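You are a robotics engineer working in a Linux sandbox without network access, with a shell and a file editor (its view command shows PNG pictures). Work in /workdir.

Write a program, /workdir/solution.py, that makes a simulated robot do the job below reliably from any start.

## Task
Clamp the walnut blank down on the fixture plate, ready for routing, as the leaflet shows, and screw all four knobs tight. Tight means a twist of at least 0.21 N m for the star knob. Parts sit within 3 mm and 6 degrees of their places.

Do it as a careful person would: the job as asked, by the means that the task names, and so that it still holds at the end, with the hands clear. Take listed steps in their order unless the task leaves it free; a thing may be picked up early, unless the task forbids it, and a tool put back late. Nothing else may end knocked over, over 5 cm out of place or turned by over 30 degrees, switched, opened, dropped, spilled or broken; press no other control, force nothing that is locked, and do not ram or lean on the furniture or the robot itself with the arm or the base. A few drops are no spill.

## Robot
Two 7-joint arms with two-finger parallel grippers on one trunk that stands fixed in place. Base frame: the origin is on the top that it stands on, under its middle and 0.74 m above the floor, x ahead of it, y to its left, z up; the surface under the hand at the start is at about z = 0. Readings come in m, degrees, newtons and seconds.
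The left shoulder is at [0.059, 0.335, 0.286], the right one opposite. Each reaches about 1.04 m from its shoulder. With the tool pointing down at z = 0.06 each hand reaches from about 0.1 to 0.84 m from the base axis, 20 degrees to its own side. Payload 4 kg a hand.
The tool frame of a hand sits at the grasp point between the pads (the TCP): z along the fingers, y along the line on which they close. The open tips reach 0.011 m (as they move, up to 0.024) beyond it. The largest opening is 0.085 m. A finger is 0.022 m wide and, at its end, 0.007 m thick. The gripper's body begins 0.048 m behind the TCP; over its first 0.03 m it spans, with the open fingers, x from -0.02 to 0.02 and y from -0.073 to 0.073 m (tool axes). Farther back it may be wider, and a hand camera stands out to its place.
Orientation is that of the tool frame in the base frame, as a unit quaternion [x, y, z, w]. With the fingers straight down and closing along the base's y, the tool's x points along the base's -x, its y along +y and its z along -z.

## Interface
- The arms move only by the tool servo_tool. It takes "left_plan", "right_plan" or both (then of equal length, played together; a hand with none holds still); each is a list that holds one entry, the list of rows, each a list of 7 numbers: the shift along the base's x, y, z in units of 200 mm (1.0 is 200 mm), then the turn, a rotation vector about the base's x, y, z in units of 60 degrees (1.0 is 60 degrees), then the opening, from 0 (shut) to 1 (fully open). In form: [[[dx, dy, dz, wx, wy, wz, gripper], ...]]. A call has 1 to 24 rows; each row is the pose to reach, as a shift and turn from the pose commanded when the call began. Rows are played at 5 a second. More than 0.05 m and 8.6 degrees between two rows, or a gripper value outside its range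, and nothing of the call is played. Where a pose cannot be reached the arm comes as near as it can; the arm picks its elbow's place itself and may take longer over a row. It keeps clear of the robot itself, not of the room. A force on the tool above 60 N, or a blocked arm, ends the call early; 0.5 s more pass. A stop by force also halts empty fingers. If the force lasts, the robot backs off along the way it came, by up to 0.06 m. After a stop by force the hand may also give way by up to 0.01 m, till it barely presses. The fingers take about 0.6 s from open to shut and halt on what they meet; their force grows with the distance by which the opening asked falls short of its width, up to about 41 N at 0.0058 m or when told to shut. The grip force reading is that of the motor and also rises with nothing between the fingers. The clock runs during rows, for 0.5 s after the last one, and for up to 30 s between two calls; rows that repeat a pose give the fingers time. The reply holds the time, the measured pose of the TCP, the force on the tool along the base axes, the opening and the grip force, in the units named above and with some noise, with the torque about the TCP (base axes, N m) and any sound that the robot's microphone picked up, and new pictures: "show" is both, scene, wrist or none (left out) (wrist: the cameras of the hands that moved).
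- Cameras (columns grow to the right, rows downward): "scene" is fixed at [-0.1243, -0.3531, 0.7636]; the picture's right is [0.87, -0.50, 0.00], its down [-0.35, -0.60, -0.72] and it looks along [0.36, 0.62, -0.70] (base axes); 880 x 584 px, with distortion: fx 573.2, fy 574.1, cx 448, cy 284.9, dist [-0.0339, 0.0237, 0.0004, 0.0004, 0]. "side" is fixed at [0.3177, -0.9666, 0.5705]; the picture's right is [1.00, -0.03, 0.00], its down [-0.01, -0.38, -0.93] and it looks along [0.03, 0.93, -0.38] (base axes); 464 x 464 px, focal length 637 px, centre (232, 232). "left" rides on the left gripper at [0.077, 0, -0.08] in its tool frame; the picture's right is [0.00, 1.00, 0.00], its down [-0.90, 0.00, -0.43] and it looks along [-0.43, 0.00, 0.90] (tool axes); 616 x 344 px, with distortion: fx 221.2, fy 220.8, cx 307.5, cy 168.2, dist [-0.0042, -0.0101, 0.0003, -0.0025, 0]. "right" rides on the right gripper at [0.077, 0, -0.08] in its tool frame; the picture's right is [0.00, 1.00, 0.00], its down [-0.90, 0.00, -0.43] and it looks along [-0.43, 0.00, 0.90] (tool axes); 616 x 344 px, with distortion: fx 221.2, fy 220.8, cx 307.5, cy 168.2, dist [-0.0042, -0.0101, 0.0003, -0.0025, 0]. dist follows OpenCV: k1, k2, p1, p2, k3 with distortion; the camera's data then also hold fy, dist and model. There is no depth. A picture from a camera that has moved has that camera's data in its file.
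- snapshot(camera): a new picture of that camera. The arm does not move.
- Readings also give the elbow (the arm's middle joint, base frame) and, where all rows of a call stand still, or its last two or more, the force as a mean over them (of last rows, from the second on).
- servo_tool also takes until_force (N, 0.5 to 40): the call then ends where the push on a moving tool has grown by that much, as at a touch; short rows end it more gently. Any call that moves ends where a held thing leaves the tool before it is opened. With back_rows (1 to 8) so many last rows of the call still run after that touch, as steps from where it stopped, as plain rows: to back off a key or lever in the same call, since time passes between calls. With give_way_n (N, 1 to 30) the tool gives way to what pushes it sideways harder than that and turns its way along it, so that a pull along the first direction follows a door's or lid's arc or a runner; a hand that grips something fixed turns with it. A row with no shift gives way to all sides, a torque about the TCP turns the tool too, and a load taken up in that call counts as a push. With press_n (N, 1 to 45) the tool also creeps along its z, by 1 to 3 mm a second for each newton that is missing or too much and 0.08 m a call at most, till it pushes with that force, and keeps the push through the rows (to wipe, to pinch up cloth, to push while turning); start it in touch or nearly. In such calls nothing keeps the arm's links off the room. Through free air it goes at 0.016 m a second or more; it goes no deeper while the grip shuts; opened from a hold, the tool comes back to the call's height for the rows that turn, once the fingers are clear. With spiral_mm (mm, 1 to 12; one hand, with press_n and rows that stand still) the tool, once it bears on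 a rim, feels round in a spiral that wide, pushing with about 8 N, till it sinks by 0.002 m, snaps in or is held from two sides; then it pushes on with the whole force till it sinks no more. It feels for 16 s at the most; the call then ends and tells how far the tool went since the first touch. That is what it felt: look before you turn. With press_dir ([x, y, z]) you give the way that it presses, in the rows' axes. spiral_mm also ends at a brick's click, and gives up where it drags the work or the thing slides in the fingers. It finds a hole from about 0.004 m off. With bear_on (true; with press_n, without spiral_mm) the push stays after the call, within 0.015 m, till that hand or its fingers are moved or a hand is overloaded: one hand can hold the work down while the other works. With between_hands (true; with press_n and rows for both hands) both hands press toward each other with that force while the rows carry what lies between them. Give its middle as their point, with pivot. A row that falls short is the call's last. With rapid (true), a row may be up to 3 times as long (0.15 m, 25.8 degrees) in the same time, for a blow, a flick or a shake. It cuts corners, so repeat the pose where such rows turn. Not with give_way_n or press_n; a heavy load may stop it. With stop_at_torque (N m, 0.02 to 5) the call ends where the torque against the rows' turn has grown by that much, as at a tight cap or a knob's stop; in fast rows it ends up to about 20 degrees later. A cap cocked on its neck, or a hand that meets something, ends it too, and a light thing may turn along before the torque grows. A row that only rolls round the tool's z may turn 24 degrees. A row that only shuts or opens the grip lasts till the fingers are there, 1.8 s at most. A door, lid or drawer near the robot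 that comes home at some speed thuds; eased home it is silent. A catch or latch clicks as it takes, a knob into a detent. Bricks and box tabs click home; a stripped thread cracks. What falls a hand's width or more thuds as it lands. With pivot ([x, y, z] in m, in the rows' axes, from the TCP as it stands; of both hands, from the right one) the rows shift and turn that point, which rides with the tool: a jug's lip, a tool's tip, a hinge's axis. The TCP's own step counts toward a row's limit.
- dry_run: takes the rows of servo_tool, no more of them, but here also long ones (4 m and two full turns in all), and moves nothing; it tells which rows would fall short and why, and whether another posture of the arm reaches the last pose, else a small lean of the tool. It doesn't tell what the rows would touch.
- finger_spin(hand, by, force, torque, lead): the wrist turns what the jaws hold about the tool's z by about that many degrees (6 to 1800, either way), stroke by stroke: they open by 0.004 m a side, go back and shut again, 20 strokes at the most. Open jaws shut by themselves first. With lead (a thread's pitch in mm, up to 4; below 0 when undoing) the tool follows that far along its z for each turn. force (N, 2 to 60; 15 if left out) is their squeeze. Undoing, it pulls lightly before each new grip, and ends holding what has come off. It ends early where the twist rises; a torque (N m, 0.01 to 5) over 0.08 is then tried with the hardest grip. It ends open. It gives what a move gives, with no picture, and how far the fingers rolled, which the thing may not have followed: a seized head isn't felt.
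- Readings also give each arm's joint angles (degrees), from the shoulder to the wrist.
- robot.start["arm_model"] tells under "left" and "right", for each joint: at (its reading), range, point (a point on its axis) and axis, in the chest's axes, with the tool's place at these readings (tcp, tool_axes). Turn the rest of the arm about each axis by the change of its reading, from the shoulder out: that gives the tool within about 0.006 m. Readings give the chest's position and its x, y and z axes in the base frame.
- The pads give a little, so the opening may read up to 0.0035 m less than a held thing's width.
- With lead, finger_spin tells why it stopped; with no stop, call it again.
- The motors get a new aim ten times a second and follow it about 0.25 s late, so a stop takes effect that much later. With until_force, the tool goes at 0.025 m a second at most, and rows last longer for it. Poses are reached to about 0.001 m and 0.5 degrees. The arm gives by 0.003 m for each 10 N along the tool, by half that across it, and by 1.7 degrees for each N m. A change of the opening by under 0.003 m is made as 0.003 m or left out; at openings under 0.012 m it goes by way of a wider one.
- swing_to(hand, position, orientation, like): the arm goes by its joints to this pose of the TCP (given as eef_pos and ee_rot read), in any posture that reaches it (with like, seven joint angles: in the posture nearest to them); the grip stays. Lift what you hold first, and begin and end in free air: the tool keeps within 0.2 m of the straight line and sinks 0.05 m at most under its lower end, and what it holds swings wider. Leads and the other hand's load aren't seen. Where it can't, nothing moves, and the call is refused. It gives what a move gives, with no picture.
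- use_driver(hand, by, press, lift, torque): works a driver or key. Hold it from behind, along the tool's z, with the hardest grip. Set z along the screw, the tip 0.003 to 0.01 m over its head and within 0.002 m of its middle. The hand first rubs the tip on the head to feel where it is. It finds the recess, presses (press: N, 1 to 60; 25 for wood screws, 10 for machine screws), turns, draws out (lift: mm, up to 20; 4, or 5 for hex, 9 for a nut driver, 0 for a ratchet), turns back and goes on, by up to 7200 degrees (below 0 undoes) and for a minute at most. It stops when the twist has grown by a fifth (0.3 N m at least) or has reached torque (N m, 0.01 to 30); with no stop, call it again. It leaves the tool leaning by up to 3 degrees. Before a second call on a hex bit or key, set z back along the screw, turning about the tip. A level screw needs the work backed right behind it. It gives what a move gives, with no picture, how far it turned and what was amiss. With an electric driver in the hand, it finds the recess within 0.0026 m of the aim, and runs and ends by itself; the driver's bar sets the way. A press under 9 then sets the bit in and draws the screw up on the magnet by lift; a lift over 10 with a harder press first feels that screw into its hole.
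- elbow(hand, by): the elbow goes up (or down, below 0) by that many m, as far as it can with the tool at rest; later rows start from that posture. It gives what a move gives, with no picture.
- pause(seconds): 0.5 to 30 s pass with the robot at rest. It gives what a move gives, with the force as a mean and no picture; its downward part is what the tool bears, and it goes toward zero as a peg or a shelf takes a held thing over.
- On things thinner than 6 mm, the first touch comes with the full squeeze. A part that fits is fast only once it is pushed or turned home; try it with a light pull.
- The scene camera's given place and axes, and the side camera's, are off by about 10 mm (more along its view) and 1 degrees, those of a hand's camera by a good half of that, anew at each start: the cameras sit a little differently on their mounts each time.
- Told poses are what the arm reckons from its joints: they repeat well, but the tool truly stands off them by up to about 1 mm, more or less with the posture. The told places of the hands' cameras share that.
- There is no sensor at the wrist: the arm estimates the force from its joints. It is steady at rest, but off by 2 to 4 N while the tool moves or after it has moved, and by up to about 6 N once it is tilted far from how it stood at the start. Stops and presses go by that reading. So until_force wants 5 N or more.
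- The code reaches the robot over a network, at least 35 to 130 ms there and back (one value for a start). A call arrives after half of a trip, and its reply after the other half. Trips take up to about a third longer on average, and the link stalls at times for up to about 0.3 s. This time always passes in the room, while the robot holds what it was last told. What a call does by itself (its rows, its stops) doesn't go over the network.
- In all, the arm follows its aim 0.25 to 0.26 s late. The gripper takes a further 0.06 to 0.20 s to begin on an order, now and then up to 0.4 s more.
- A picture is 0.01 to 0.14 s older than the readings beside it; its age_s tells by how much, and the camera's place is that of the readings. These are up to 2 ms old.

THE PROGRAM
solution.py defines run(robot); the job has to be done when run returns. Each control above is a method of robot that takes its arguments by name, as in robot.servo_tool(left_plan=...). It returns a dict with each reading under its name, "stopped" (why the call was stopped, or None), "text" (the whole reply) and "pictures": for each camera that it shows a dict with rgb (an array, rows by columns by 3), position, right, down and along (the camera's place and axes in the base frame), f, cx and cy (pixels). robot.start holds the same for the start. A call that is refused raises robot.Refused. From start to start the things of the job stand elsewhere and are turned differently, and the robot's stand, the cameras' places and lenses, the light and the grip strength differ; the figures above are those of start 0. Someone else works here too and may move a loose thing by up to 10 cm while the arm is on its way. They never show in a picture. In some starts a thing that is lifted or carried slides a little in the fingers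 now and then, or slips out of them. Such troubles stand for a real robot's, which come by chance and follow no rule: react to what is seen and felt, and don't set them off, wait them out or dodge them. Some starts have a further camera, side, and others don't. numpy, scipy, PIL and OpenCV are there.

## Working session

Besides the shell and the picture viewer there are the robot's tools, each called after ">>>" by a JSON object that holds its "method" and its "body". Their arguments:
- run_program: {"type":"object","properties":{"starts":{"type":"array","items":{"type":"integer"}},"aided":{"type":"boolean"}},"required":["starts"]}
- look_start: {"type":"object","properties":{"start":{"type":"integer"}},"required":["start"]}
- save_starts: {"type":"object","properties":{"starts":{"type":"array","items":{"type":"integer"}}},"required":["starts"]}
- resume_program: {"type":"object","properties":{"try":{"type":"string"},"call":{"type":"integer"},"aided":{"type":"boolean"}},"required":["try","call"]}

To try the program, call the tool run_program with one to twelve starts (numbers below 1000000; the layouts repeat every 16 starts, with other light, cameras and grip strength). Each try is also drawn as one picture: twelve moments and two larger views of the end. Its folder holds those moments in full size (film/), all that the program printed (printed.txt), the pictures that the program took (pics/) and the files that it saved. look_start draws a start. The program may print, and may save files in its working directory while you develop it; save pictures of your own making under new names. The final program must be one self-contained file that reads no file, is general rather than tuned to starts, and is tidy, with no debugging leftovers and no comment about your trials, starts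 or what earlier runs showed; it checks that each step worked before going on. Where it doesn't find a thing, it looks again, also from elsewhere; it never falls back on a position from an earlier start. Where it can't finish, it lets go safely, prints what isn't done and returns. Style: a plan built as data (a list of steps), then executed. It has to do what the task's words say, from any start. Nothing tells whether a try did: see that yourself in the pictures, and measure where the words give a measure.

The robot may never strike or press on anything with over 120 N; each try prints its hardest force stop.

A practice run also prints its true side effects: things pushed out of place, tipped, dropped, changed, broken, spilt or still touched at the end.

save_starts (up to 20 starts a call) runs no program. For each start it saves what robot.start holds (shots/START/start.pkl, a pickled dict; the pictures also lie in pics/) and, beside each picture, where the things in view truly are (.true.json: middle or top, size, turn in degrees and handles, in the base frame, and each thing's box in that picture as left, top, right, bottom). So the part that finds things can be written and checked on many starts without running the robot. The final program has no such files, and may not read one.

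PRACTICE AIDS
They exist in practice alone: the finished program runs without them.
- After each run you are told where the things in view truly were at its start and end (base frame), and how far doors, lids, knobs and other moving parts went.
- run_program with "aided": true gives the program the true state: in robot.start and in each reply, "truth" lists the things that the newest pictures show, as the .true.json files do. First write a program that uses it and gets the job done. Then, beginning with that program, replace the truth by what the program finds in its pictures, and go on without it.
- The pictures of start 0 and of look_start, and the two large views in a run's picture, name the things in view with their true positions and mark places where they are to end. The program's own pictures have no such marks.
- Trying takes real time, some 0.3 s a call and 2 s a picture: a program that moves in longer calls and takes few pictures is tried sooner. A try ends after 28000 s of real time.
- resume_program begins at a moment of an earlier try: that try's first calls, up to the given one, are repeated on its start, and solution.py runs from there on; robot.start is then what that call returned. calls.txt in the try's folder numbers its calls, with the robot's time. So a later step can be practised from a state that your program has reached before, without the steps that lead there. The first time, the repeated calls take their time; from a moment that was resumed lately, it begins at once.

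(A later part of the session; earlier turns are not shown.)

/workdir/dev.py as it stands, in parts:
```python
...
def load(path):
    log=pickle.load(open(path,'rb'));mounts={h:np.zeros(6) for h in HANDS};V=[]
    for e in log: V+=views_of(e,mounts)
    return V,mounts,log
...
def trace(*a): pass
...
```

```bash
cd /workdir && cat src/j_job.py dev.py
```

```text
# ---------------------------------------------------------------- the job

ATTEMPTS = 10
THREAD = 1.25 * MM
TWIST = 0.45        # N m, well over what counts as tight, since the arm only estimates it


@dataclass
class Load:
    """A part in the fingers."""
    thing: Thing
    hold: Hold
    grip: np.ndarray    # the part's pose in the tool's frame

    def __post_init__(self):
        """The pads square and centre what they close on."""
        planned = inverse(self.hold.tool(np.eye(4)))
        off = difference(np.eye(4), self.grip @ inverse(planned))
        self.grip = nudged(np.eye(4), off * [1, 0, 1, 0, 1, 0]) @ planned

    def hold_as(self, hold):
        """Relabel the part by one of its symmetries, so that it is held as in hold."""
        self.grip, self.hold = self.grip @ self.hold.symmetry @ inverse(hold.symmetry), hold

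    def points(self):
        return carry(self.grip, np.vstack([self.thing.shape.points[::4], self.thing.shape.corners]))

    def measure(self, view):
        """Take the grip from what the view shows of the part."""
        shape, start = self.thing.looks()
        start = search(shape, start, view, 0.004, [0])[1]
        seen = fit(shape, start, [view], spread(2, 1, 0.5, 0.2, 1.5, 0.5), view.tool, (), (3, 2, 1.5))
        note("   in hand", seen.support, difference(self.thing.pose, seen.pose) * [1e3, 1e3, 1e3, 57, 57, 57])  # DEV
        if seen.support > 0.5:
            self.thing.pose = seen.pose @ inverse(self.thing.looks()[1]) @ self.thing.pose
            self.grip = inverse(view.tool) @ self.thing.pose


class Job:
    """The actions that the plan's steps name."""

    def __init__(self, robot):
        self.arms, self.bench = Arms(robot), Bench()
        self.planner = Planner(self.arms, self.bench)
        self.bench.feet = [self.arms.chains[hand].shoulder[:2] for hand in HANDS]
        self.views = [self.arms.view(hand) for hand in HANDS]
        self.bench.cameras = {view.hand: inverse(view.tool) @ view.told for view in self.views}
        self.active, self.load = "left", None

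    # -- getting about

    def park(self, hand):
        park = self.planner.parks[hand]
        if flat_distance(self.arms.tool(hand), park) > 0.01:
            self.arms.travel(hand, self.planner.route(hand, park))

    def take_turn(self, hand):
        self.park(HANDS[hand == "left"])
        self.active = hand
        self.arms.raise_elbow(hand)

    def look_at(self, spot, distance, hands=HANDS, earlier=()):
        """A picture of the spot by whichever of the hands gets the better one, or None."""
        choices = [(hand, *self.planner.vantage(hand, spot, distance, earlier)) for hand in hands]
        hand, tool, cost = min(choices, key=lambda choice: choice[2] + 3 * (choice[0] != self.active))
        note("  vantage", hand, tool[:3, 3] * 1000, cost)  # DEV
        if not np.isfinite(cost):
            return None
        self.take_turn(hand)
        self.arms.opening[hand] = OPEN
        return self.arms.look(hand, self.planner.route(hand, tool))

    # -- finding things

    def find_plate(self):
        arms, bench = self.arms, self.bench
        for hand, side in (("right", -1), ("left", 1)):
            arms.swing(hand, pose((0.3, side * 0.36, 0.36), pointing_down(np.pi, 15 * DEG)))
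            self.views.append(arms.look(hand))
        bench.plate = find_plate(self.views)
        for hand, x, y in (("left", 0.3, 0.1), ("left", 0.3, 0.42), ("right", 0.3, -0.1), ("right", 0.3, -0.42)):
            if bench.plate is None:
                self.views.append(arms.look(hand, [pose((x, y, 0.34), pointing_down(np.pi, 15 * DEG))]))
                bench.plate = find_plate(self.views[-1:])
        if bench.plate is None:
            raise Trouble("the fixture plate is not in sight")
        bench.plates = dict.fromkeys(HANDS, bench.plate)
        bench.map_room(self.views)
        self.planner.choose_parks()

    def survey(self, hand):
        """Calibrate the hand's camera on the plate, then look over that hand's side of the bench."""
        bench, views, sightings, doubt = self.bench, [], [], np.inf
        for distance in (0.3, 0.27, 0.3, 0.26, 0.34, 0.3):
            view = self.look_at(raised(bench.plate, PLATE_TOP * MM)[:3, 3], distance, [hand], [v.tool for v in views])
            if view is None:
                continue
            views.append(view)
            seen = sight_plate(view, bench.plate, 0.03, np.arange(-2, 3, 2) * DEG)
            note("  sighting", seen.support, seen.visible, seen.pose[:3, 3] * 1000)  # DEV
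            if seen.support > 0.65 and seen.visible > 0.45:
                sightings.append((view.told, seen))
                mount, bench.plates[hand], doubt = calibrate(sightings, bench.plate)
                note("  calibrated", hand, mount * [1e3, 1e3, 1e3, 57, 57, 57], bench.plates[hand][:3, 3] * 1000, yaw_of(bench.plates[hand]), doubt * 1000)  # DEV
            if len(sightings) >= 4 and doubt < 0.6 * MM:
                break
        if doubt > 2 * MM:
            raise Trouble(f"the {hand} camera gets no good view of the plate")
        self.arms.mounts[hand] = mount
        for x, y in ((0.1, 0.3), (-0.15, 0.3), (-0.2, 0.0), (-0.15, -0.3), (0.0, -0.45), (0.15, -0.33)):
            spot = bench.plates[hand][:3, 3] + [x, y, 0]
            view = self.look_at(spot, 0.37, [hand]) if (spot[1] > 0.05) == (hand == "left") else None
            if view:
                views.append(view)
                seen = fit(SHAPES["plate"], bench.plates[hand], [view], spread(5, 5, 5, 1, 1, 1), None, (), (3, 2, 1.5))
                note("  sighting far", seen.support, seen.visible)  # DEV
                if seen.support > 0.65 and seen.visible > 0.45:
                    seen = fit(SHAPES["plate"], seen.pose, [view], spread(8, 8, 6, 1, 1, 2), seen.pose, (), (1.5,))
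                    sightings.append((view.told, dataclasses.replace(seen, pose=inverse(nudged(np.eye(4), mount)) @ inverse(view.told) @ seen.pose)))
        self.views += views

    def find_parts(self):
        bench = self.bench
        bench.map_room(self.views)
        for kind in ("strap", "knob", "blank", "pin", "block"):
            bench.find(kind, self.views)
        for view in self.views:
            bench.clutter.add(view, bench.solids(), bench.walls)
        for kind in COUNTS:
            self.look_for(kind)

    def look_for(self, kind, near=None):
        """Look for the missing parts of that kind: first near a point, then all round the plate."""
        bench, views = self.bench, []
        spots = [(near * [1, 1, 0], distance) for distance in (0.24, 0.32)] if near is not None else []
        spots += [(bench.plate[:3, 3] + [x, y, 0], 0.27) for y in (0.3, 0.0, -0.3) for x in (-0.18, 0.0, 0.18)]
        for spot, distance in spots:
            if not bench.missing(kind):
                return
            view = self.look_at(spot, distance, earlier=[view.tool for view in views[-1:]])
            if view:
                views.append(view)
                bench.find(kind, views[-2:])
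        if bench.missing(kind):
            raise Trouble(f"a {kind} is not in sight")

    # -- handling parts

    def assemble(self, kind):
        """Bring one more part of that kind to a free slot, and try again where that goes wrong."""
        for _ in range(ATTEMPTS):
            try:
                self.look_for(kind)
                move = self.planner.next_move(kind, self.active)
                note(" move", kind, move.take.hand, move.thing.middle * 1000, "->", (move.goal.pose if isinstance(move.goal, Slot) else move.goal)[:3, 3] * 1000, "cost %.1f" % move.cost, "lean", [round(np.degrees(np.arccos(-t[2, 2]))) for t in [move.take.tool(move.thing.pose)]], move.take.grasp.width * 1000, move.take.opening * 1000)  # DEV
                self.pick(move.thing, move.take)
                if isinstance(move.goal, Slot):
                    self.seat(move.leave, move.goal)
                    return
                self.set_down(move.leave, move.goal)
            except Trouble as trouble:
                note(" TROUBLE", trouble)  # DEV
                print(f"Trying again: {trouble}.")
                self.empty_hand()
        raise Trouble(f"a {kind} would not go to its place")

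    def hover(self, thing, hold):
        """Look at the part from just above it. Returns the tool's pose for the grasp."""
        arms, bench, hand, before = self.arms, self.bench, hold.hand, thing.pose
        self.take_turn(hand)
        arms.opening[hand] = hold.opening
        view = arms.look(hand, self.planner.route(hand, raised(hold.tool(before), HOVER)))
        if not bench.refit(thing, view):
            bench.forget(thing, thing.middle)
            raise Trouble(f"the {thing.kind} is no longer where it was")
        if np.linalg.norm(difference(before, thing.pose)[3:]) > 20 * DEG:
            raise Trouble(f"the {thing.kind} lies another way round")
        if bench.follow_moves(view, thing):
            raise Trouble("a part nearby has been moved")
        tool = hold.tool(thing.pose)
        if not arms.can_reach(hand, tool):
            self.planner.avoid(hand, tool, 60)
            raise Trouble(f"the {hand} arm cannot get to the {thing.kind} that way")
        return tool

    def pick(self, thing, hold):
        """Take the part and lift it a little."""
        arms, hand, tool = self.arms, hold.hand, self.hover(thing, hold)
        arms.travel(hand, [raised(tool, HOVER), raised(tool, 0.05)], 0.02)
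        arms.move(hand, [tool], 0.005, rest=1, until_force=10)
        note("   at grasp", difference(tool, arms.tool(hand)) * [1e3, 1e3, 1e3, 57, 57, 57])  # DEV
        if np.linalg.norm(arms.tool(hand)[:3, 3] - tool[:3, 3]) < 2.5 * MM:
            arms.set_opening(hand, 0.0)
            note("   gap", arms.gap(hand) * 1000, hold.grasp.width * 1000)  # DEV
            if -4.5 * MM < arms.gap(hand) - hold.grasp.width < 2.5 * MM:
                self.load = Load(thing, hold, inverse(arms.tool(hand)) @ thing.pose)
                arms.held = hand, arms.gap(hand)
                arms.travel(hand, [raised(arms.tool(hand), 0.018)], 0.006)
                return
            arms.set_opening(hand, hold.opening)
        self.planner.avoid(hand, tool)
        arms.travel(hand, [raised(arms.tool(hand), HOVER)], 0.02)
        raise Trouble(f"the fingers did not get round the {thing.kind}")

    def bring_over(self, goal, height):
        """Carry the part to that height over goal, and see whether it has slid down in the fingers."""
        arms, load, hand = self.arms, self.load, self.active
        path = self.planner.route(hand, raised(goal @ inverse(load.grip), height), load.thing, load.points())
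        view = arms.look(hand, path, 0.025)
        load.thing.pose = view.tool @ load.grip
        slide = best_lift(*load.thing.looks(), view, -0.014, 0.002, self.bench.solids(load.thing))
        note("   slide", load.thing.kind, slide * 1000)  # DEV
        if slide < -1.5 * MM:
            load.thing.pose = raised(load.thing.pose, slide)
            load.grip = inverse(view.tool) @ load.thing.pose
        return view

    def seat(self, hold, slot):
        """Put the held part into the slot and make sure that it sits there."""
        arms, bench, load, hand = self.arms, self.bench, self.load, self.active
        load.hold_as(hold)
        for attempt in range(3):
            view = self.bring_over(bench.plates[hand] @ slot.pose, slot.entry + 0.016)
            if attempt:
                load.measure(view)
            goal = bench.aim(slot, view, 1.0 if attempt else 0.5)
            tool = goal @ inverse(load.grip)
            above = raised(tool, slot.entry + 0.005)
            arms.travel(hand, [raised(above, 0.005), above], 0.005)
            arms.settle(hand, above)
            if self.find_stud(tool) if slot.kind == "knob" else self.insert(tool, slot.entry, 3 + attempt):
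                break
            arms.travel(hand, [raised(arms.tool(hand), 0.012)], 0.005)
        else:
            self.planner.avoid(hand, tool)
            raise Trouble(f"the {slot.kind} does not go home")
        tight = slot.kind != "knob" or self.screw(tool, slot.entry)
        view = self.release(goal)
        if not (self.sits_at(load.thing, goal, view) and tight):
            bench.forget(load.thing, goal[:3, 3])
            raise Trouble(f"the {slot.kind} does not sit as it should")
        slot.thing = load.thing

    def lower(self, tool, force):
        """Go down to the pose or till the part touches. Returns how far above the pose that is."""
        self.arms.move(self.active, [raised(tool, -0.0015)], 0.0025, until_force=force)
        note("   down", difference(tool, self.arms.tool(self.active)) * [1e3, 1e3, 1e3, 57, 57, 57], self.arms.reading["stopped"] and "touched")  # DEV
        return self.arms.tool(self.active)[2, 3] - tool[2, 3]

    def insert(self, tool, entry, spiral):
        """Lower the part, and feel round in a spiral where it bears on a rim. Returns whether it went in."""
        arms, short, before = self.arms, self.lower(tool, 9), np.inf
        while 2.5 * MM < short < before - 3 * MM:
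            arms.play(self.active, [arms.tool(self.active)] * 4, press_n=10, spiral_mm=spiral, press_dir=[0, 0, -1])
            short, before = arms.tool(self.active)[2, 3] - tool[2, 3], short
            note("   spiral", difference(tool, arms.tool(self.active)) * [1e3, 1e3, 1e3, 57, 57, 57], arms.reading["stopped"])  # DEV
        return short < min(entry - 3 * MM, 6 * MM)

    def find_stud(self, tool):
        return self.lower(tool, 6) > 3 * MM

    def screw(self, tool, entry):
        """Turn the knob down the stud. Returns whether the twist rose, and only near the thread's end."""
        arms, hand, turned = self.arms, self.active, 0.0
        arms.held = None
        while turned < entry / THREAD + 3:
            stopped = arms.call("finger_spin", hand=hand, by=1800, lead=THREAD / MM, torque=TWIST, force=20)
            turned += max(abs(arms.reading["fingers rolled"]) / 360, 0.2)
            arms.opening[hand] = arms.gap(hand)
            note("   spin", (arms.tool(hand)[:3, 3] - tool[:3, 3]) * 1000, arms.reading["t"], arms.reading["fingers rolled"], arms.reading["strokes"], arms.gap(hand) * 1000)  # DEV
            if stopped and "torque asked for" in stopped:
                return True
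            if arms.tool(hand)[2, 3] - tool[2, 3] > max(entry - turned * THREAD, 0) + 2 * MM:
                arms.move(hand, [raised(arms.tool(hand), -0.003)], 0.002, until_force=6)
        return False

    def set_down(self, hold, goal):
        """Stand the held part on the bench."""
        load = self.load
        load.hold_as(hold)
        self.bring_over(goal, 0.02)
        tool = goal @ inverse(load.grip)
        self.arms.travel(self.active, [raised(tool, 0.01)], 0.005)
        self.lower(tool, 7)
        if not self.bench.refit(load.thing, self.release(goal)):
            self.bench.forget(load.thing, goal[:3, 3])

    def release(self, goal):
        """Let go of the part at goal, draw back and take a picture."""
        arms, hand, load = self.arms, self.active, self.load
        arms.held, self.load, load.thing.pose = None, None, goal
        arms.set_opening(hand, max(load.hold.opening, arms.opening[hand]))
        return arms.look(hand, [raised(arms.tool(hand), 0.055)], 0.015)

    def sits_at(self, thing, goal, view):
        """Whether the part is at goal, by that view or else by a second one from elsewhere."""
        if self.bench.shows(thing, view):
            return True
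        view = self.look_at(thing.middle, 0.2, [self.active], [view.tool])
        return view is not None and self.bench.shows(thing, view)

    def empty_hand(self):
        """After a mishap: stand what is held on a free spot, or else on what lies below, and open the fingers."""
        arms, hand = self.arms, self.active
        if self.load and arms.held:
            with contextlib.suppress(Trouble):
                self.set_down(*self.planner.resting_place(self.load))
        if self.load:
            tool, thing, self.load, arms.held = arms.tool(hand), self.load.thing, None, None
            self.bench.forget(thing, tool[:3, 3])
            if arms.gap(hand) > 3 * MM:
                arms.move(hand, [raised(tool, 0.03 - tool[2, 3])], 0.005, until_force=7)
                arms.set_opening(hand, arms.gap(hand) + 0.012)
                arms.move(hand, [raised(tool, 0.03)], 0.015)

    def finish(self):
        for hand in (self.active, HANDS[self.active == "left"]):
            self.park(hand)


PLAN = ([("find the fixture plate", Job.find_plate, ())]
        + [(f"survey the bench with the {hand} hand", Job.survey, (hand,)) for hand in HANDS]
        + [("find the parts", Job.find_parts, ())]
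        + [(f"fit {kind} {number} of {count}", Job.assemble, (kind,))
           for kind, count in COUNTS.items() for number in range(1, count + 1)]
        + [("take the hands away", Job.finish, ())])


def run(robot):
    job = Job(robot)
    for number, (words, action, arguments) in enumerate(PLAN):
        note("STEP", words, job.arms.reading["t"]); checkpoint(job, number)  # DEV
        try:
            action(job, *arguments)
        except Trouble as trouble:
            print(f"Stopped: {trouble}. Not done: {', '.join(step[0] for step in PLAN[number:])}.")
            return
    print("The blank is clamped and all four knobs are tight.")
import glob,pickle,time,json,sys
for f in sorted(glob.glob('/workdir/src/[a-y]_*.py')): exec(compile(open(f).read(),f,'exec'))
np.set_printoptions(precision=2,suppress=True,linewidth=160)
def tool_of(e,h): return pose(e[h+'_eef_pos'],Rotation.from_quat(e[h+'_ee_rot']).as_matrix())
_st=pickle.load(open('/workdir/shots/0/start.pkl','rb'));CH={h:Chain(_st['arm_model'][h],np.array(_st['chest position'])) for h in HANDS}
def views_of(e,mounts):
    V=[]
    for h in HANDS:
        if h in e['pictures']:
            arms=[]
            for g in HANDS:
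                L=CH[g].links(np.radians(e[g+'_joint angles']))[0]
                arms+=[rod(L[k],L[k+1],ARM_RADIUS) for k in range(3 if g==h else 4)]
                if g!=h: arms+=[s.at(tool_of(e,g)) for s in finger_solids(0.085)+[PALM]+HOUSINGS[:4]]
            V.append(View(e['pictures'][h],h,tool_of(e,h),e[h+'_finger_gap'],mounts,arms))
    return V
def load(path):
    log=pickle.load(open(path,'rb'));mounts={h:np.zeros(6) for h in HANDS};V=[]
    for e in log: V+=views_of(e,mounts)
    return V,mounts,log
def draw(view,items=(),solids=(),scale=2,gain=1.0,crop=None,size=None):
    im=np.clip(view.rgb[...,::-1]*gain,0,255).astype(np.uint8);o=np.zeros(2)
    if crop is not None:
        c,half=crop;c=np.clip(np.round(c).astype(int),half,view.size-half);o=c-half
        im=im[o[1]:o[1]+2*half,o[0]:o[0]+2*half]
        if size: scale=size/(2*half)
    im=cv2.resize(im,None,fx=scale,fy=scale,interpolation=cv2.INTER_CUBIC)
    f=lambda p:np.round(((p-o)+0.5)*scale-0.5).astype(int)
    for it in items:
        sh=SHAPES[it[0]] if isinstance(it[0],str) else it[0];P=it[1];col=it[2] if len(it)>2 else (0,255,0)
        ch,_=sh.outline(carry(inverse(P),view.camera[:3,3]));pts=carry(P,sh.points[ch]);pts=pts[view.sees(pts)]
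        if len(pts):
            for p in f(view.project(pts)[0]): cv2.circle(im,tuple(map(int,p)),1 if scale>2.5 else 0,col,-1)
    for s in solids:
        cs=s.corners[carry(inverse(view.camera),s.corners)[:,2]>0.005]
        if len(cs)>2: cv2.polylines(im,[cv2.convexHull(f(view.project(cs)[0]).astype(np.int32))],True,(0,255,255),1)
    return im
def grid(ims,cols,out='/workdir/v/a.png'):
    h=max(i.shape[0] for i in ims);w=max(i.shape[1] for i in ims);M=np.zeros((h*((len(ims)+cols-1)//cols),w*cols,3),np.uint8)
    for k,i in enumerate(ims): M[(k//cols)*h:(k//cols)*h+i.shape[0],(k%cols)*w:(k%cols)*w+i.shape[1]]=i if i.ndim==3 else i[...,None]
    cv2.imwrite(out,M)
def truth(s):
    T={}
    for f in glob.glob(f'/workdir/shots/{s%16}/pics/*.true.json'):
        for t in json.load(open(f))['things']: T[(t['name'],tuple(t['centre']))]=t
    out=[]
    for t in T.values():
        k={'strap clamp':'strap','star knob':'knob','heel block':'block','walnut blank':'blank','locating pin':'pin'}.get(t['name'])
        if not k: continue
        P=flat_pose(*t['centre'][:2],0.004 if k=='pin' else 0,(t['yaw']+{'strap':-90,'knob':90}.get(k,0))*DEG)
        if k=='strap': P=P@flat_pose(0.0065,0)
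        out.append((k,P))
    return out
def yaw_of(P): return np.degrees(np.arctan2(P[1,0],P[0,0]))
def note(*a): pass
def trace(*a): pass
PLATES={0:(.37,.22),1:(.32,-.03),2:(.32,-.03),3:(.32,-.03),4:(.32,-.03),5:(.32,-.03),6:(.32,-.03),7:(.32,.07),8:(.32,-.03),9:(.32,.07),10:(.32,-.13),11:(.32,-.03),12:(.32,-.13),13:(.37,.22),14:(.37,.42),15:(.32,-.03)}
class Run:
    def __init__(s,name):
        s.dir=glob.glob(f'/workdir/runs/{name}')[0];s.start,s.trace,s.states=pickle.load(open(s.dir+'/trace.pkl','rb'))
        s.mounts={h:s.states[-1]['mounts'][h].copy() for h in HANDS}
        s.calls=[k+1 for k,r in enumerate(s.trace) if r['pictures']]
    def views(s,k):
        r=dict(s.start if k==0 else s.trace[k-1]);P={}
        n=0 if k==0 else s.calls.index(k)+1
        for h,p in r['pictures'].items():
            if h in HANDS:
                f=s.dir+'/pics/%s_%s.png'%(sorted({x.split('/')[-1].split('_')[0] for x in glob.glob(s.dir+'/pics/*.png')},key=int)[n],h);P[h]=dict(p,rgb=cv2.imread(f)[...,::-1])
        r['pictures']=P;return views_of(r,s.mounts)
    def view(s,k): return s.views(k)[0]
    def bench(s,call):
        st=[x for x in s.states if x['call']<=call][-1];b=Bench();b.plate,b.plates,b.walls=st['plate'],st['plates'],st['walls'];b.feet=[CH[h].shoulder[:2] for h in HANDS]
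        b.leaflet=None if st['leaflet'] is None else Thing('leaflet',st['leaflet']);b.holder=None if st['holder'] is None else Thing('holder',st['holder'])
        b.things=[Thing(k,p) for k,p in st['things']]
        for sl,i in zip(b.slots,st['slots']): sl.thing=None if i is None else b.things[i]
        v=b.clutter.votes;v[...,1]=2*np.unpackbits(st['clutter'])[:v[...,0].size].reshape(v.shape[:-1]);return b
NAME={'locating pin':'pin','walnut blank':'blank','heel block':'block','strap clamp':'strap','star knob':'knob'}
def true_things(r):
    out=[]
    for t in r.get('truth',[]):
        k=NAME.get(t['name'])
        if k:
            P=flat_pose(*t['centre'],(t['yaw']+{'strap':-90,'knob':90}.get(k,0))*DEG)@pose(-SHAPES[k].middle);out.append((k,P,t))
    return out
def calls_with(R,word): return [int(l[1:].split()[0]) for l in open(R.dir+'/notes.txt') if l[0]=='#' and word in l]
def recal(R):
    plates={}
    ks=calls_with(R,' sighting ');V=[R.view(k) for k in ks];P0=R.states[1]['plate']
    for h in HANDS:
        R.mounts[h][:]=0;S=[]
        for v in V:
            if v.hand==h:
                seen=sight_plate(v,P0,0.03,np.arange(-2,3,2)*DEG)
                if seen.support>0.65 and seen.visible>0.45: S.append((v.told,seen))
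        m,plates[h],d=calibrate(S,P0);R.mounts[h][:]=m
    return plates
```

View /workdir/start0/pics/000_scene.png

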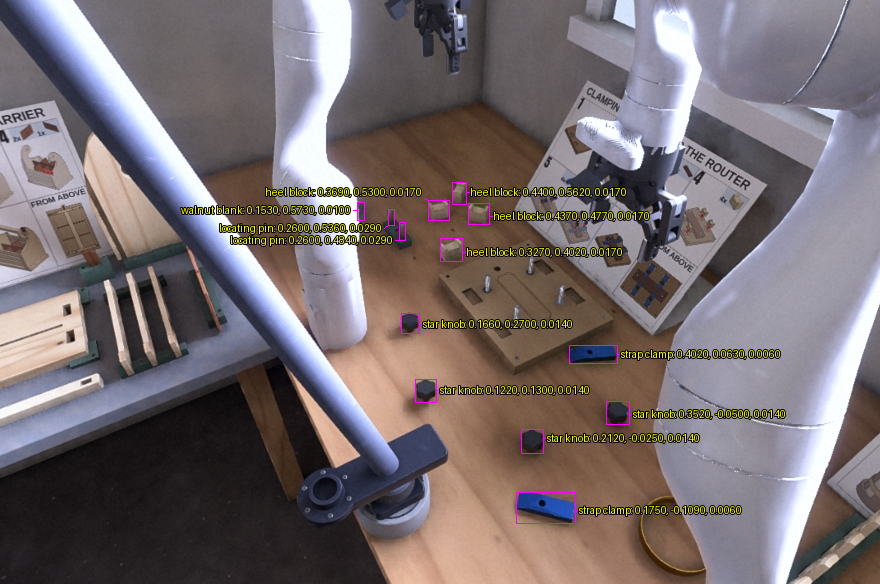

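```bash
cd /workdir && ls runs && cat t17.py t18.py t13.py notes.py mkprobe.py mkresume.py p_short.py ed.py all8.sh t8.py && nproc && free -g
```

```text
002_start9
003_start0
004_start0
005_start0
006_start8
007_start17
007_start21
007_start26
007_start30
009_start1
009_start9
010_start1
010_start9
011_start1
012_start1
012_start3
013_start1
014_start1
015_start100
015_start101
015_start102
015_start103
015_start104
015_start106
015_start107
015_start109
015_start110
015_start96
015_start98
015_start99
from dev import *
import collections
S=collections.defaultdict(list);SL=slots()
def lev(T):
    a=pose(T[:3,3],np.c_[np.cross(T[:3,1],-UP),T[:3,1],-UP]);a[:3,:3]=Rotation.from_matrix(a[:3,:3]).as_matrix();return a
for s,k,kind,v,P,vh,Ph,vc,Pc,solids,plate,plates in pickle.load(open('ev.pkl','rb')):
    slot=min([x for x in SL if x.kind==kind],key=lambda x:flat_distance(plate@x.pose,P));G=plate@slot.pose;axes=lev(v.tool)
    sh=SHAPES['pin top' if kind=='pin' else kind];e=lambda A,B,ax:((A-B)[:3,3]@ax[:3,:3]*1000)[:2]
    ep=e(fit(sh,P,[v],spread(1.5,1.5,0.4,0.3,0.5,1),axes,(),(3,2,1.5,1.5)).pose,P,axes)
    eh=e(fit(sh,Ph,[vh],LYING if kind!='pin' else spread(3,3,.3,.1,.1,.1),None,(),(3,2,1.5,1.5)).pose,Ph,lev(vc.tool))
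    ty=e(pose(vc.tool[:3,3]),pose(carry(Pc,SHAPES[kind].middle)),lev(vc.tool))[1]
    eg=e(fit(SHAPES['plate'],plates,[v],spread(1.5,1.5,0.4,0.1,0.1,0.2),G,solids+SHAPES[kind].at(P),(3,2,1.5)).pose@slot.pose,G,axes)
    e0=e(plates@slot.pose,G,axes);eh[1]=ty
    S[kind].append(np.r_[eg-ep,eg-eh,e0-eh,e0-ep])
print('plate-inhand | plate-hover | calib-hover | calib-inhand')
for k,a in S.items():
    a=np.array(a);print(k,len(a),'\n mean',a.mean(0),'\n rms ',np.sqrt((a**2).mean(0)),'\n max ',np.abs(a).max(0))
from dev import *
import collections
S=collections.defaultdict(list)
for s,k,kind,v,P,vh,Ph,vc,Pc,solids,plate,plates in pickle.load(open('ev.pkl','rb')):
    sh=SHAPES['pin top' if kind=='pin' else kind]
    S[kind].append([(best_lift(sh,raised(P,d*MM),v,-0.014,0.003,solids)/MM+d) for d in (0,4,9)])
for k,a in S.items(): print(k);print(np.round(np.array(a).T).astype(int))
from dev import *
NAME={'locating pin':'pin','walnut blank':'blank','heel block':'block','strap clamp':'strap','star knob':'knob'}
import sys
for d in sorted(glob.glob('runs/'+sys.argv[1])):
    s,t,_=pickle.load(open(d+'/trace.pkl','rb'));ep=None;print(d[5:],end=': ')
    for k,r in enumerate(t+[None]):
        h=[h for h in HANDS if r and r[h+'_finger_force']>15 and r[h+'_finger_gap']>0.005 and r['control']=='servo_tool']
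        if h:
            T=tool_of(r,h[0]);c=[(np.linalg.norm(np.array(x['centre'])-T[:3,3]),x) for x in r['truth'] if x['name'] in NAME]
            if not c: continue
            dist,x=min(c,key=lambda a:a[0])
            if dist>0.06: continue
            ep=(ep or [])+[(k+1,NAME[x['name']],carry(inverse(T),np.array(x['centre']))*1000,x['tilt'],bool(r['pictures']),'press_n' in r['arguments'] or 'until_force' in r['arguments'])]
        elif ep:
            a=ep[0];b=[e for e in ep if e[4] and not e[5]][-1];dd=b[2]-a[2]
            print('%s#%d(%.0f,%.0f,%.0f%s|y%.0f)'%(a[1][:3],a[0],*dd,' t%d'%b[3] if b[3]>1 else '',a[2][1]),end=' ');ep=None
    print()
import sys,re,glob
# notes.py run [from [to]] [-g regex]
a=sys.argv[1:];pat=None
if '-g' in a: i=a.index('-g');pat=a[i+1];del a[i:i+2]
for d in sorted(glob.glob('/workdir/runs/'+a[0])):
    lo=int(a[1]) if len(a)>1 else 0;hi=int(a[2]) if len(a)>2 else 9999;print('==',d.split('/')[-1]);n=0
    for l in open(d+'/notes.txt'):
        if l[0]=='#': n=int(l[1:].split()[0])
        if not lo<=n<=hi: continue
        l=re.sub(r"; the commanded pose[a-zA-Z ,']*"," ",l.rstrip());l=re.sub(r"stopped in row \d+ \(\w+ hand\): ","",l)
        l=l.replace("the force on the tool changed by as much as was asked","touch").replace("it sank and bears again, or is held from two sides","sank").replace("(the readings are from after the stop)","")
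        l=re.sub(r" +"," ",l).replace("[ ","[").replace(" ]","]").replace(" []","")
        if pat and not re.search(pat,l): continue
        if not pat and re.search("vantage| seen |sighting|calibrated|call servo_tool (touch|sank)",l): continue
        print(l[:200])
import glob,sys
s=''.join(open(f).read() for f in sorted(glob.glob('/workdir/src/[a-y]_*.py')))
s+=open(sys.argv[1]).read()
s+=open('/workdir/src/z_dev.py').read()
compile(s,'solution.py','exec');open('/workdir/solution.py','w').write(s)
import sys,pickle,base64,zlib,subprocess
subprocess.run(['python3']+(['mkprobe.py',sys.argv[3]] if len(sys.argv)>3 else ['build.py']))
start,trace,states=pickle.load(open('runs/%s/trace.pkl'%sys.argv[1],'rb'))
st=[s for s in states if s['call']<=int(sys.argv[2])][-1];print('call',st['call'],'step',st['number'],'t',trace[st['call']-1]['t'])
s=open('solution.py').read().replace('_RESUME = None','_RESUME = %r'%base64.b64encode(zlib.compress(pickle.dumps(({k:start[k] for k in ("arm_model","chest position")},st)))))
open('solution.py','w').write(s)

PLAN = PLAN[:-4] + PLAN[-1:]
def sub(f,a,b):
    f='/workdir/src/'+f; s=open(f).read(); assert s.count(a)==1,(f,a[:60],s.count(a)); open(f,'w').write(s.replace(a,b))
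(OMP_NUM_THREADS=1 python3 t8.py 0 1 2 3 4 5 6 7 > v/o1.txt 2>&1 & OMP_NUM_THREADS=1 python3 t8.py 8 9 10 11 12 13 14 15 > v/o2.txt 2>&1; wait); cat v/o1.txt v/o2.txt | sed 's/v[0-9]* //g'
from dev import *
class Fake:
    class Refused(Exception): pass
    def __init__(s): s.start=dict(_st0)
_st0=pickle.load(open('shots/0/start.pkl','rb'))
def setup(s):
    job=Job(Fake());b=job.bench;px,py=PLATES[s]
    b.plate=flat_pose(px,py);b.plates=dict.fromkeys(HANDS,b.plate);b.walls=np.array([px+0.375,py+0.725])
    L={0:([.615,.255],-90),14:([.624,.4985],-87.3)}.get(s)
    for f in glob.glob(f'shots/{s}/pics/*.true.json')+glob.glob(f'shots/{s+32}/pics/*.true.json'):
        for t in json.load(open(f))['things']:
            if t['name']=='fixture leaflet': L=(t['centre'][:2],t['yaw'])
    b.leaflet=Thing('leaflet',flat_pose(*L[0],0,(L[1]+90)*DEG)@flat_pose(-0.0965,0))
    b.things=[Thing(k,p) for k,p in truth(s)]
    pins=[t.pose for t in b.things if t.kind=='pin']
    if len(pins)==2: b.holder=Thing('holder',flat_pose(*((pins[0]+pins[1])/2)[:2,3],0,np.pi/2))
    g=b.clutter.grid;P=g.points(0)[...,:2]-[px,py]
    for c,r,h in (((0.08,-0.448),0.04,0.14),((-0.07,-0.45),0.054,0.025)):
        for k,z in enumerate(Clutter.LEVELS):
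            if z<h: b.clutter.votes[k][np.linalg.norm(P-c,axis=2)<r]=[0,2]
    job.planner.choose_parks()
    def at(h,T):
        q=job.arms.chains[h].solve(T)[0][0];r=job.arms.reading
        r[h+'_eef_pos']=T[:3,3];r[h+'_ee_rot']=Rotation.from_matrix(T[:3,:3]).as_quat();r[h+'_joint angles']=np.degrees(q)
    for h in HANDS: at(h,job.planner.parks[h])
    return job,at
def lean(T): return round(np.degrees(np.arccos(min(1,-T[2,2]))))
if __name__=='__main__':
  for s in map(int,sys.argv[1:]):
    job,at=setup(s);b=job.bench;pl=job.planner;out=[];t0=time.time();rows=0
    def go(h,T,*a):
        global rows
        o=HANDS[h=='left']
        if flat_distance(job.arms.tool(o),pl.parks[o])>0.01: go2(o,pl.parks[o])
        job.active=h;return go2(h,T,*a)
    def go2(h,T,*a):
        global rows
        p=pl.route(h,T,*a);rows+=len(spaced([job.arms.tool(h)]+p,0.04,7.8*DEG));at(h,T);return max(x[2,3] for x in p)
    try:
      for h in HANDS:
        E=[]
        for d in (0.3,0.28,0.3):
            T,c=pl.vantage(h,b.plate[:3,3]+[0,0,.024],d,E);E.append(T);out.append('v%.0f'%c)
            if np.isfinite(c): go(h,T)
      for kind in COUNTS:
        out.append('| '+kind+('?%d'%b.missing(kind) if b.missing(kind) else ''))
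        while b.loose(kind):
            m=pl.next_move(kind,job.active);h=m.take.hand;T=m.take.tool(m.thing.pose)
            job.arms.opening[h]=m.take.opening;job.arms.reading[h+'_finger_gap']=m.take.opening
            go(h,raised(T,HOVER));sl=isinstance(m.goal,Slot);G=b.plate@m.goal.pose if sl else m.goal;T2=m.leave.tool(G)
            at(h,raised(T,0.018));job.arms.opening[h]=0;job.arms.reading[h+'_finger_gap']=m.take.grasp.width
            z=go(h,raised(T2,0.014+(m.goal.entry if sl else 0)),m.thing,carry(inverse(T2)@G,m.thing.shape.corners))
            m.thing.pose=G;at(h,raised(T2,0.05))
            if sl: m.goal.thing=m.thing
            out.append('%s%.0f%s%s%s'%(h[0].upper(),m.cost,'' if sl else '>',('/%d°'%lean(T) if lean(T) else ''),'w' if m.take.grasp.width>0.07 else '')+('^%.0f'%(z*100) if z>0.18 else ''))
    except Trouble as e: out.append(str(e))
    print(s,' '.join(out),'rows',rows,'%.0fs'%(time.time()-t0),flush=True)
2
               total        used        free      shared  buff/cache   available
Mem:               3           0           3           0           0           3
Swap:              0           0           0
```

```bash
cd /workdir && cat t16.py && for k in blank block strap knob; do echo $k; cat runs/015*/notes.txt | grep "refit $k" | awk '{print $4}' | sort -n | tr '\n' ' '; echo; done; python3 - <<'E'
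import pickle
s,t,_=pickle.load(open('runs/012_start3/trace.pkl','rb'))
for k,r in enumerate(t):
    if r['stopped'] and 'held' in r['stopped']:
        print(k+1,r['text'][:900])
        for q in t[k-3:k+2]: print(q['t'],q['control'],q['left_eef_pos'],q['right_eef_pos'],q['left_finger_gap'],q['right_finger_gap'])
E
grep -h "held thing" runs/*/notes.txt | cut -c1-200
```

```text
from dev import *
for s in (98,100,101,107):
    R=Run('015_start%d'%s)
    for h in HANDS:
        E=[];X_=[];J=[]
        for r in R.trace:
            if h in r['pictures']:
                p=r['pictures'][h];T=tool_of(r,h)
                E.append((p['position']-carry(T,[0.077,0,-0.08]))*1000);X_.append(T);J.append(np.radians(r[h+'_joint angles']))
        E=np.array(E);X_=np.array(X_);n=len(E)
        def res(A): 
            c=np.linalg.lstsq(A,E,rcond=None)[0];return (E-A@c).std(0),c
        print(s,h,'mean',E.mean(0),'sd',E.std(0),'| lin pos',res(np.c_[np.ones(n),X_[:,:3,3]])[0],'| +axes',res(np.c_[np.ones(n),X_[:,:3,3],X_[:,:2,0]])[0],'| axes only',res(np.c_[np.ones(n),X_[:,:2,0]])[0])
print(np.c_[X_[:,:3,3],X_[:,:2,0],E][::3])
blank
0.5 0.54 0.65 0.66 0.67 
block
0.63 0.67 0.7 0.72 0.73 0.73 0.73 0.74 0.74 0.75 0.76 0.77 0.78 0.79 0.79 0.81 0.83 0.84 
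strap
0.71 0.75 0.84 0.84 0.86 0.87 0.89 0.9 0.91 0.91 0.91 0.91 0.91 0.93 0.93 0.93 
knob
0.84 0.88 0.89 0.92 
50 t: 154.7
left_eef_pos: [0.4355, 0.261, 0.0979]
left_ee_rot: [0.992, -0.123, -0.001, -0.001]
left_ft_force: [-0.4, 1.2, -0.1]
left_wrist_torque: [-0.05, -0.03, -0.03]
left_finger_gap: 0.0004
left_finger_force: 2.9
left_joint angles: [-8.1, 30.3, -25.4, 115.0, 20.2, 39.1, -16.0]
left_elbow: [0.267, 0.3661, 0.651]
right_eef_pos: [0.1566, -0.5928, 0.3301]
right_ee_rot: [0.82, -0.572, -0.001, -0.001]
right_ft_force: [-0.4, -0.8, 0.2]
right_wrist_torque: [0.1, -0.27, -0.16]
right_finger_gap: 0.0224
right_finger_force: 0.1
right_joint angles: [-13.4, -8.0, 50.0, 107.0, 6.2, 78.4, -7.9]
right_elbow: [0.006, -0.3249, 0.703]
left joints allow a turn about the tool's z of: [240.0, -240.0]
chest position: [0.0001, 0.0, 0.2857]
chest axes: [[1.0, 0.0, 0.0], [0.0, 1.0, 0.0], [0.0, 0.0, 1.0]]
stopped in row 5 (left hand): the held thing left the tool; the commanded pose is now the measured one
150.6 servo_tool [0.4199, 0.3502, 0.0223] [0.1567, -0.5927, 0.3301] 0.0664 0.0224
152.3 servo_tool [0.4207, 0.3504, 0.0226] [0.1567, -0.5927, 0.3301] 0.0561 0.0224
153.2 servo_tool [0.4208, 0.3508, 0.0406] [0.1567, -0.5927, 0.3301] 0.0561 0.0224
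154.7 servo_tool [0.4355, 0.261, 0.0979] [0.1566, -0.5928, 0.3301] 0.0004 0.0224
#40       call servo_tool stopped in row 3 (left hand): the held thing left the tool; the commanded pose is now the measured one []
#43       call servo_tool stopped in row 3 (left hand): the held thing left the tool; the commanded pose is now the measured one []
#81       call servo_tool stopped in row 3 (right hand): the held thing left the tool; the commanded pose is now the measured one []
#50       call servo_tool stopped in row 5 (left hand): the held thing left the tool; the commanded pose is now the measured one []
#50  TROUBLE the left arm was stopped: stopped in row 5 (left hand): the held thing left the tool; the commanded pose is now the measured one
#31       call servo_tool stopped in row 3 (right hand): the held thing left the tool; the commanded pose is now the measured one []
```

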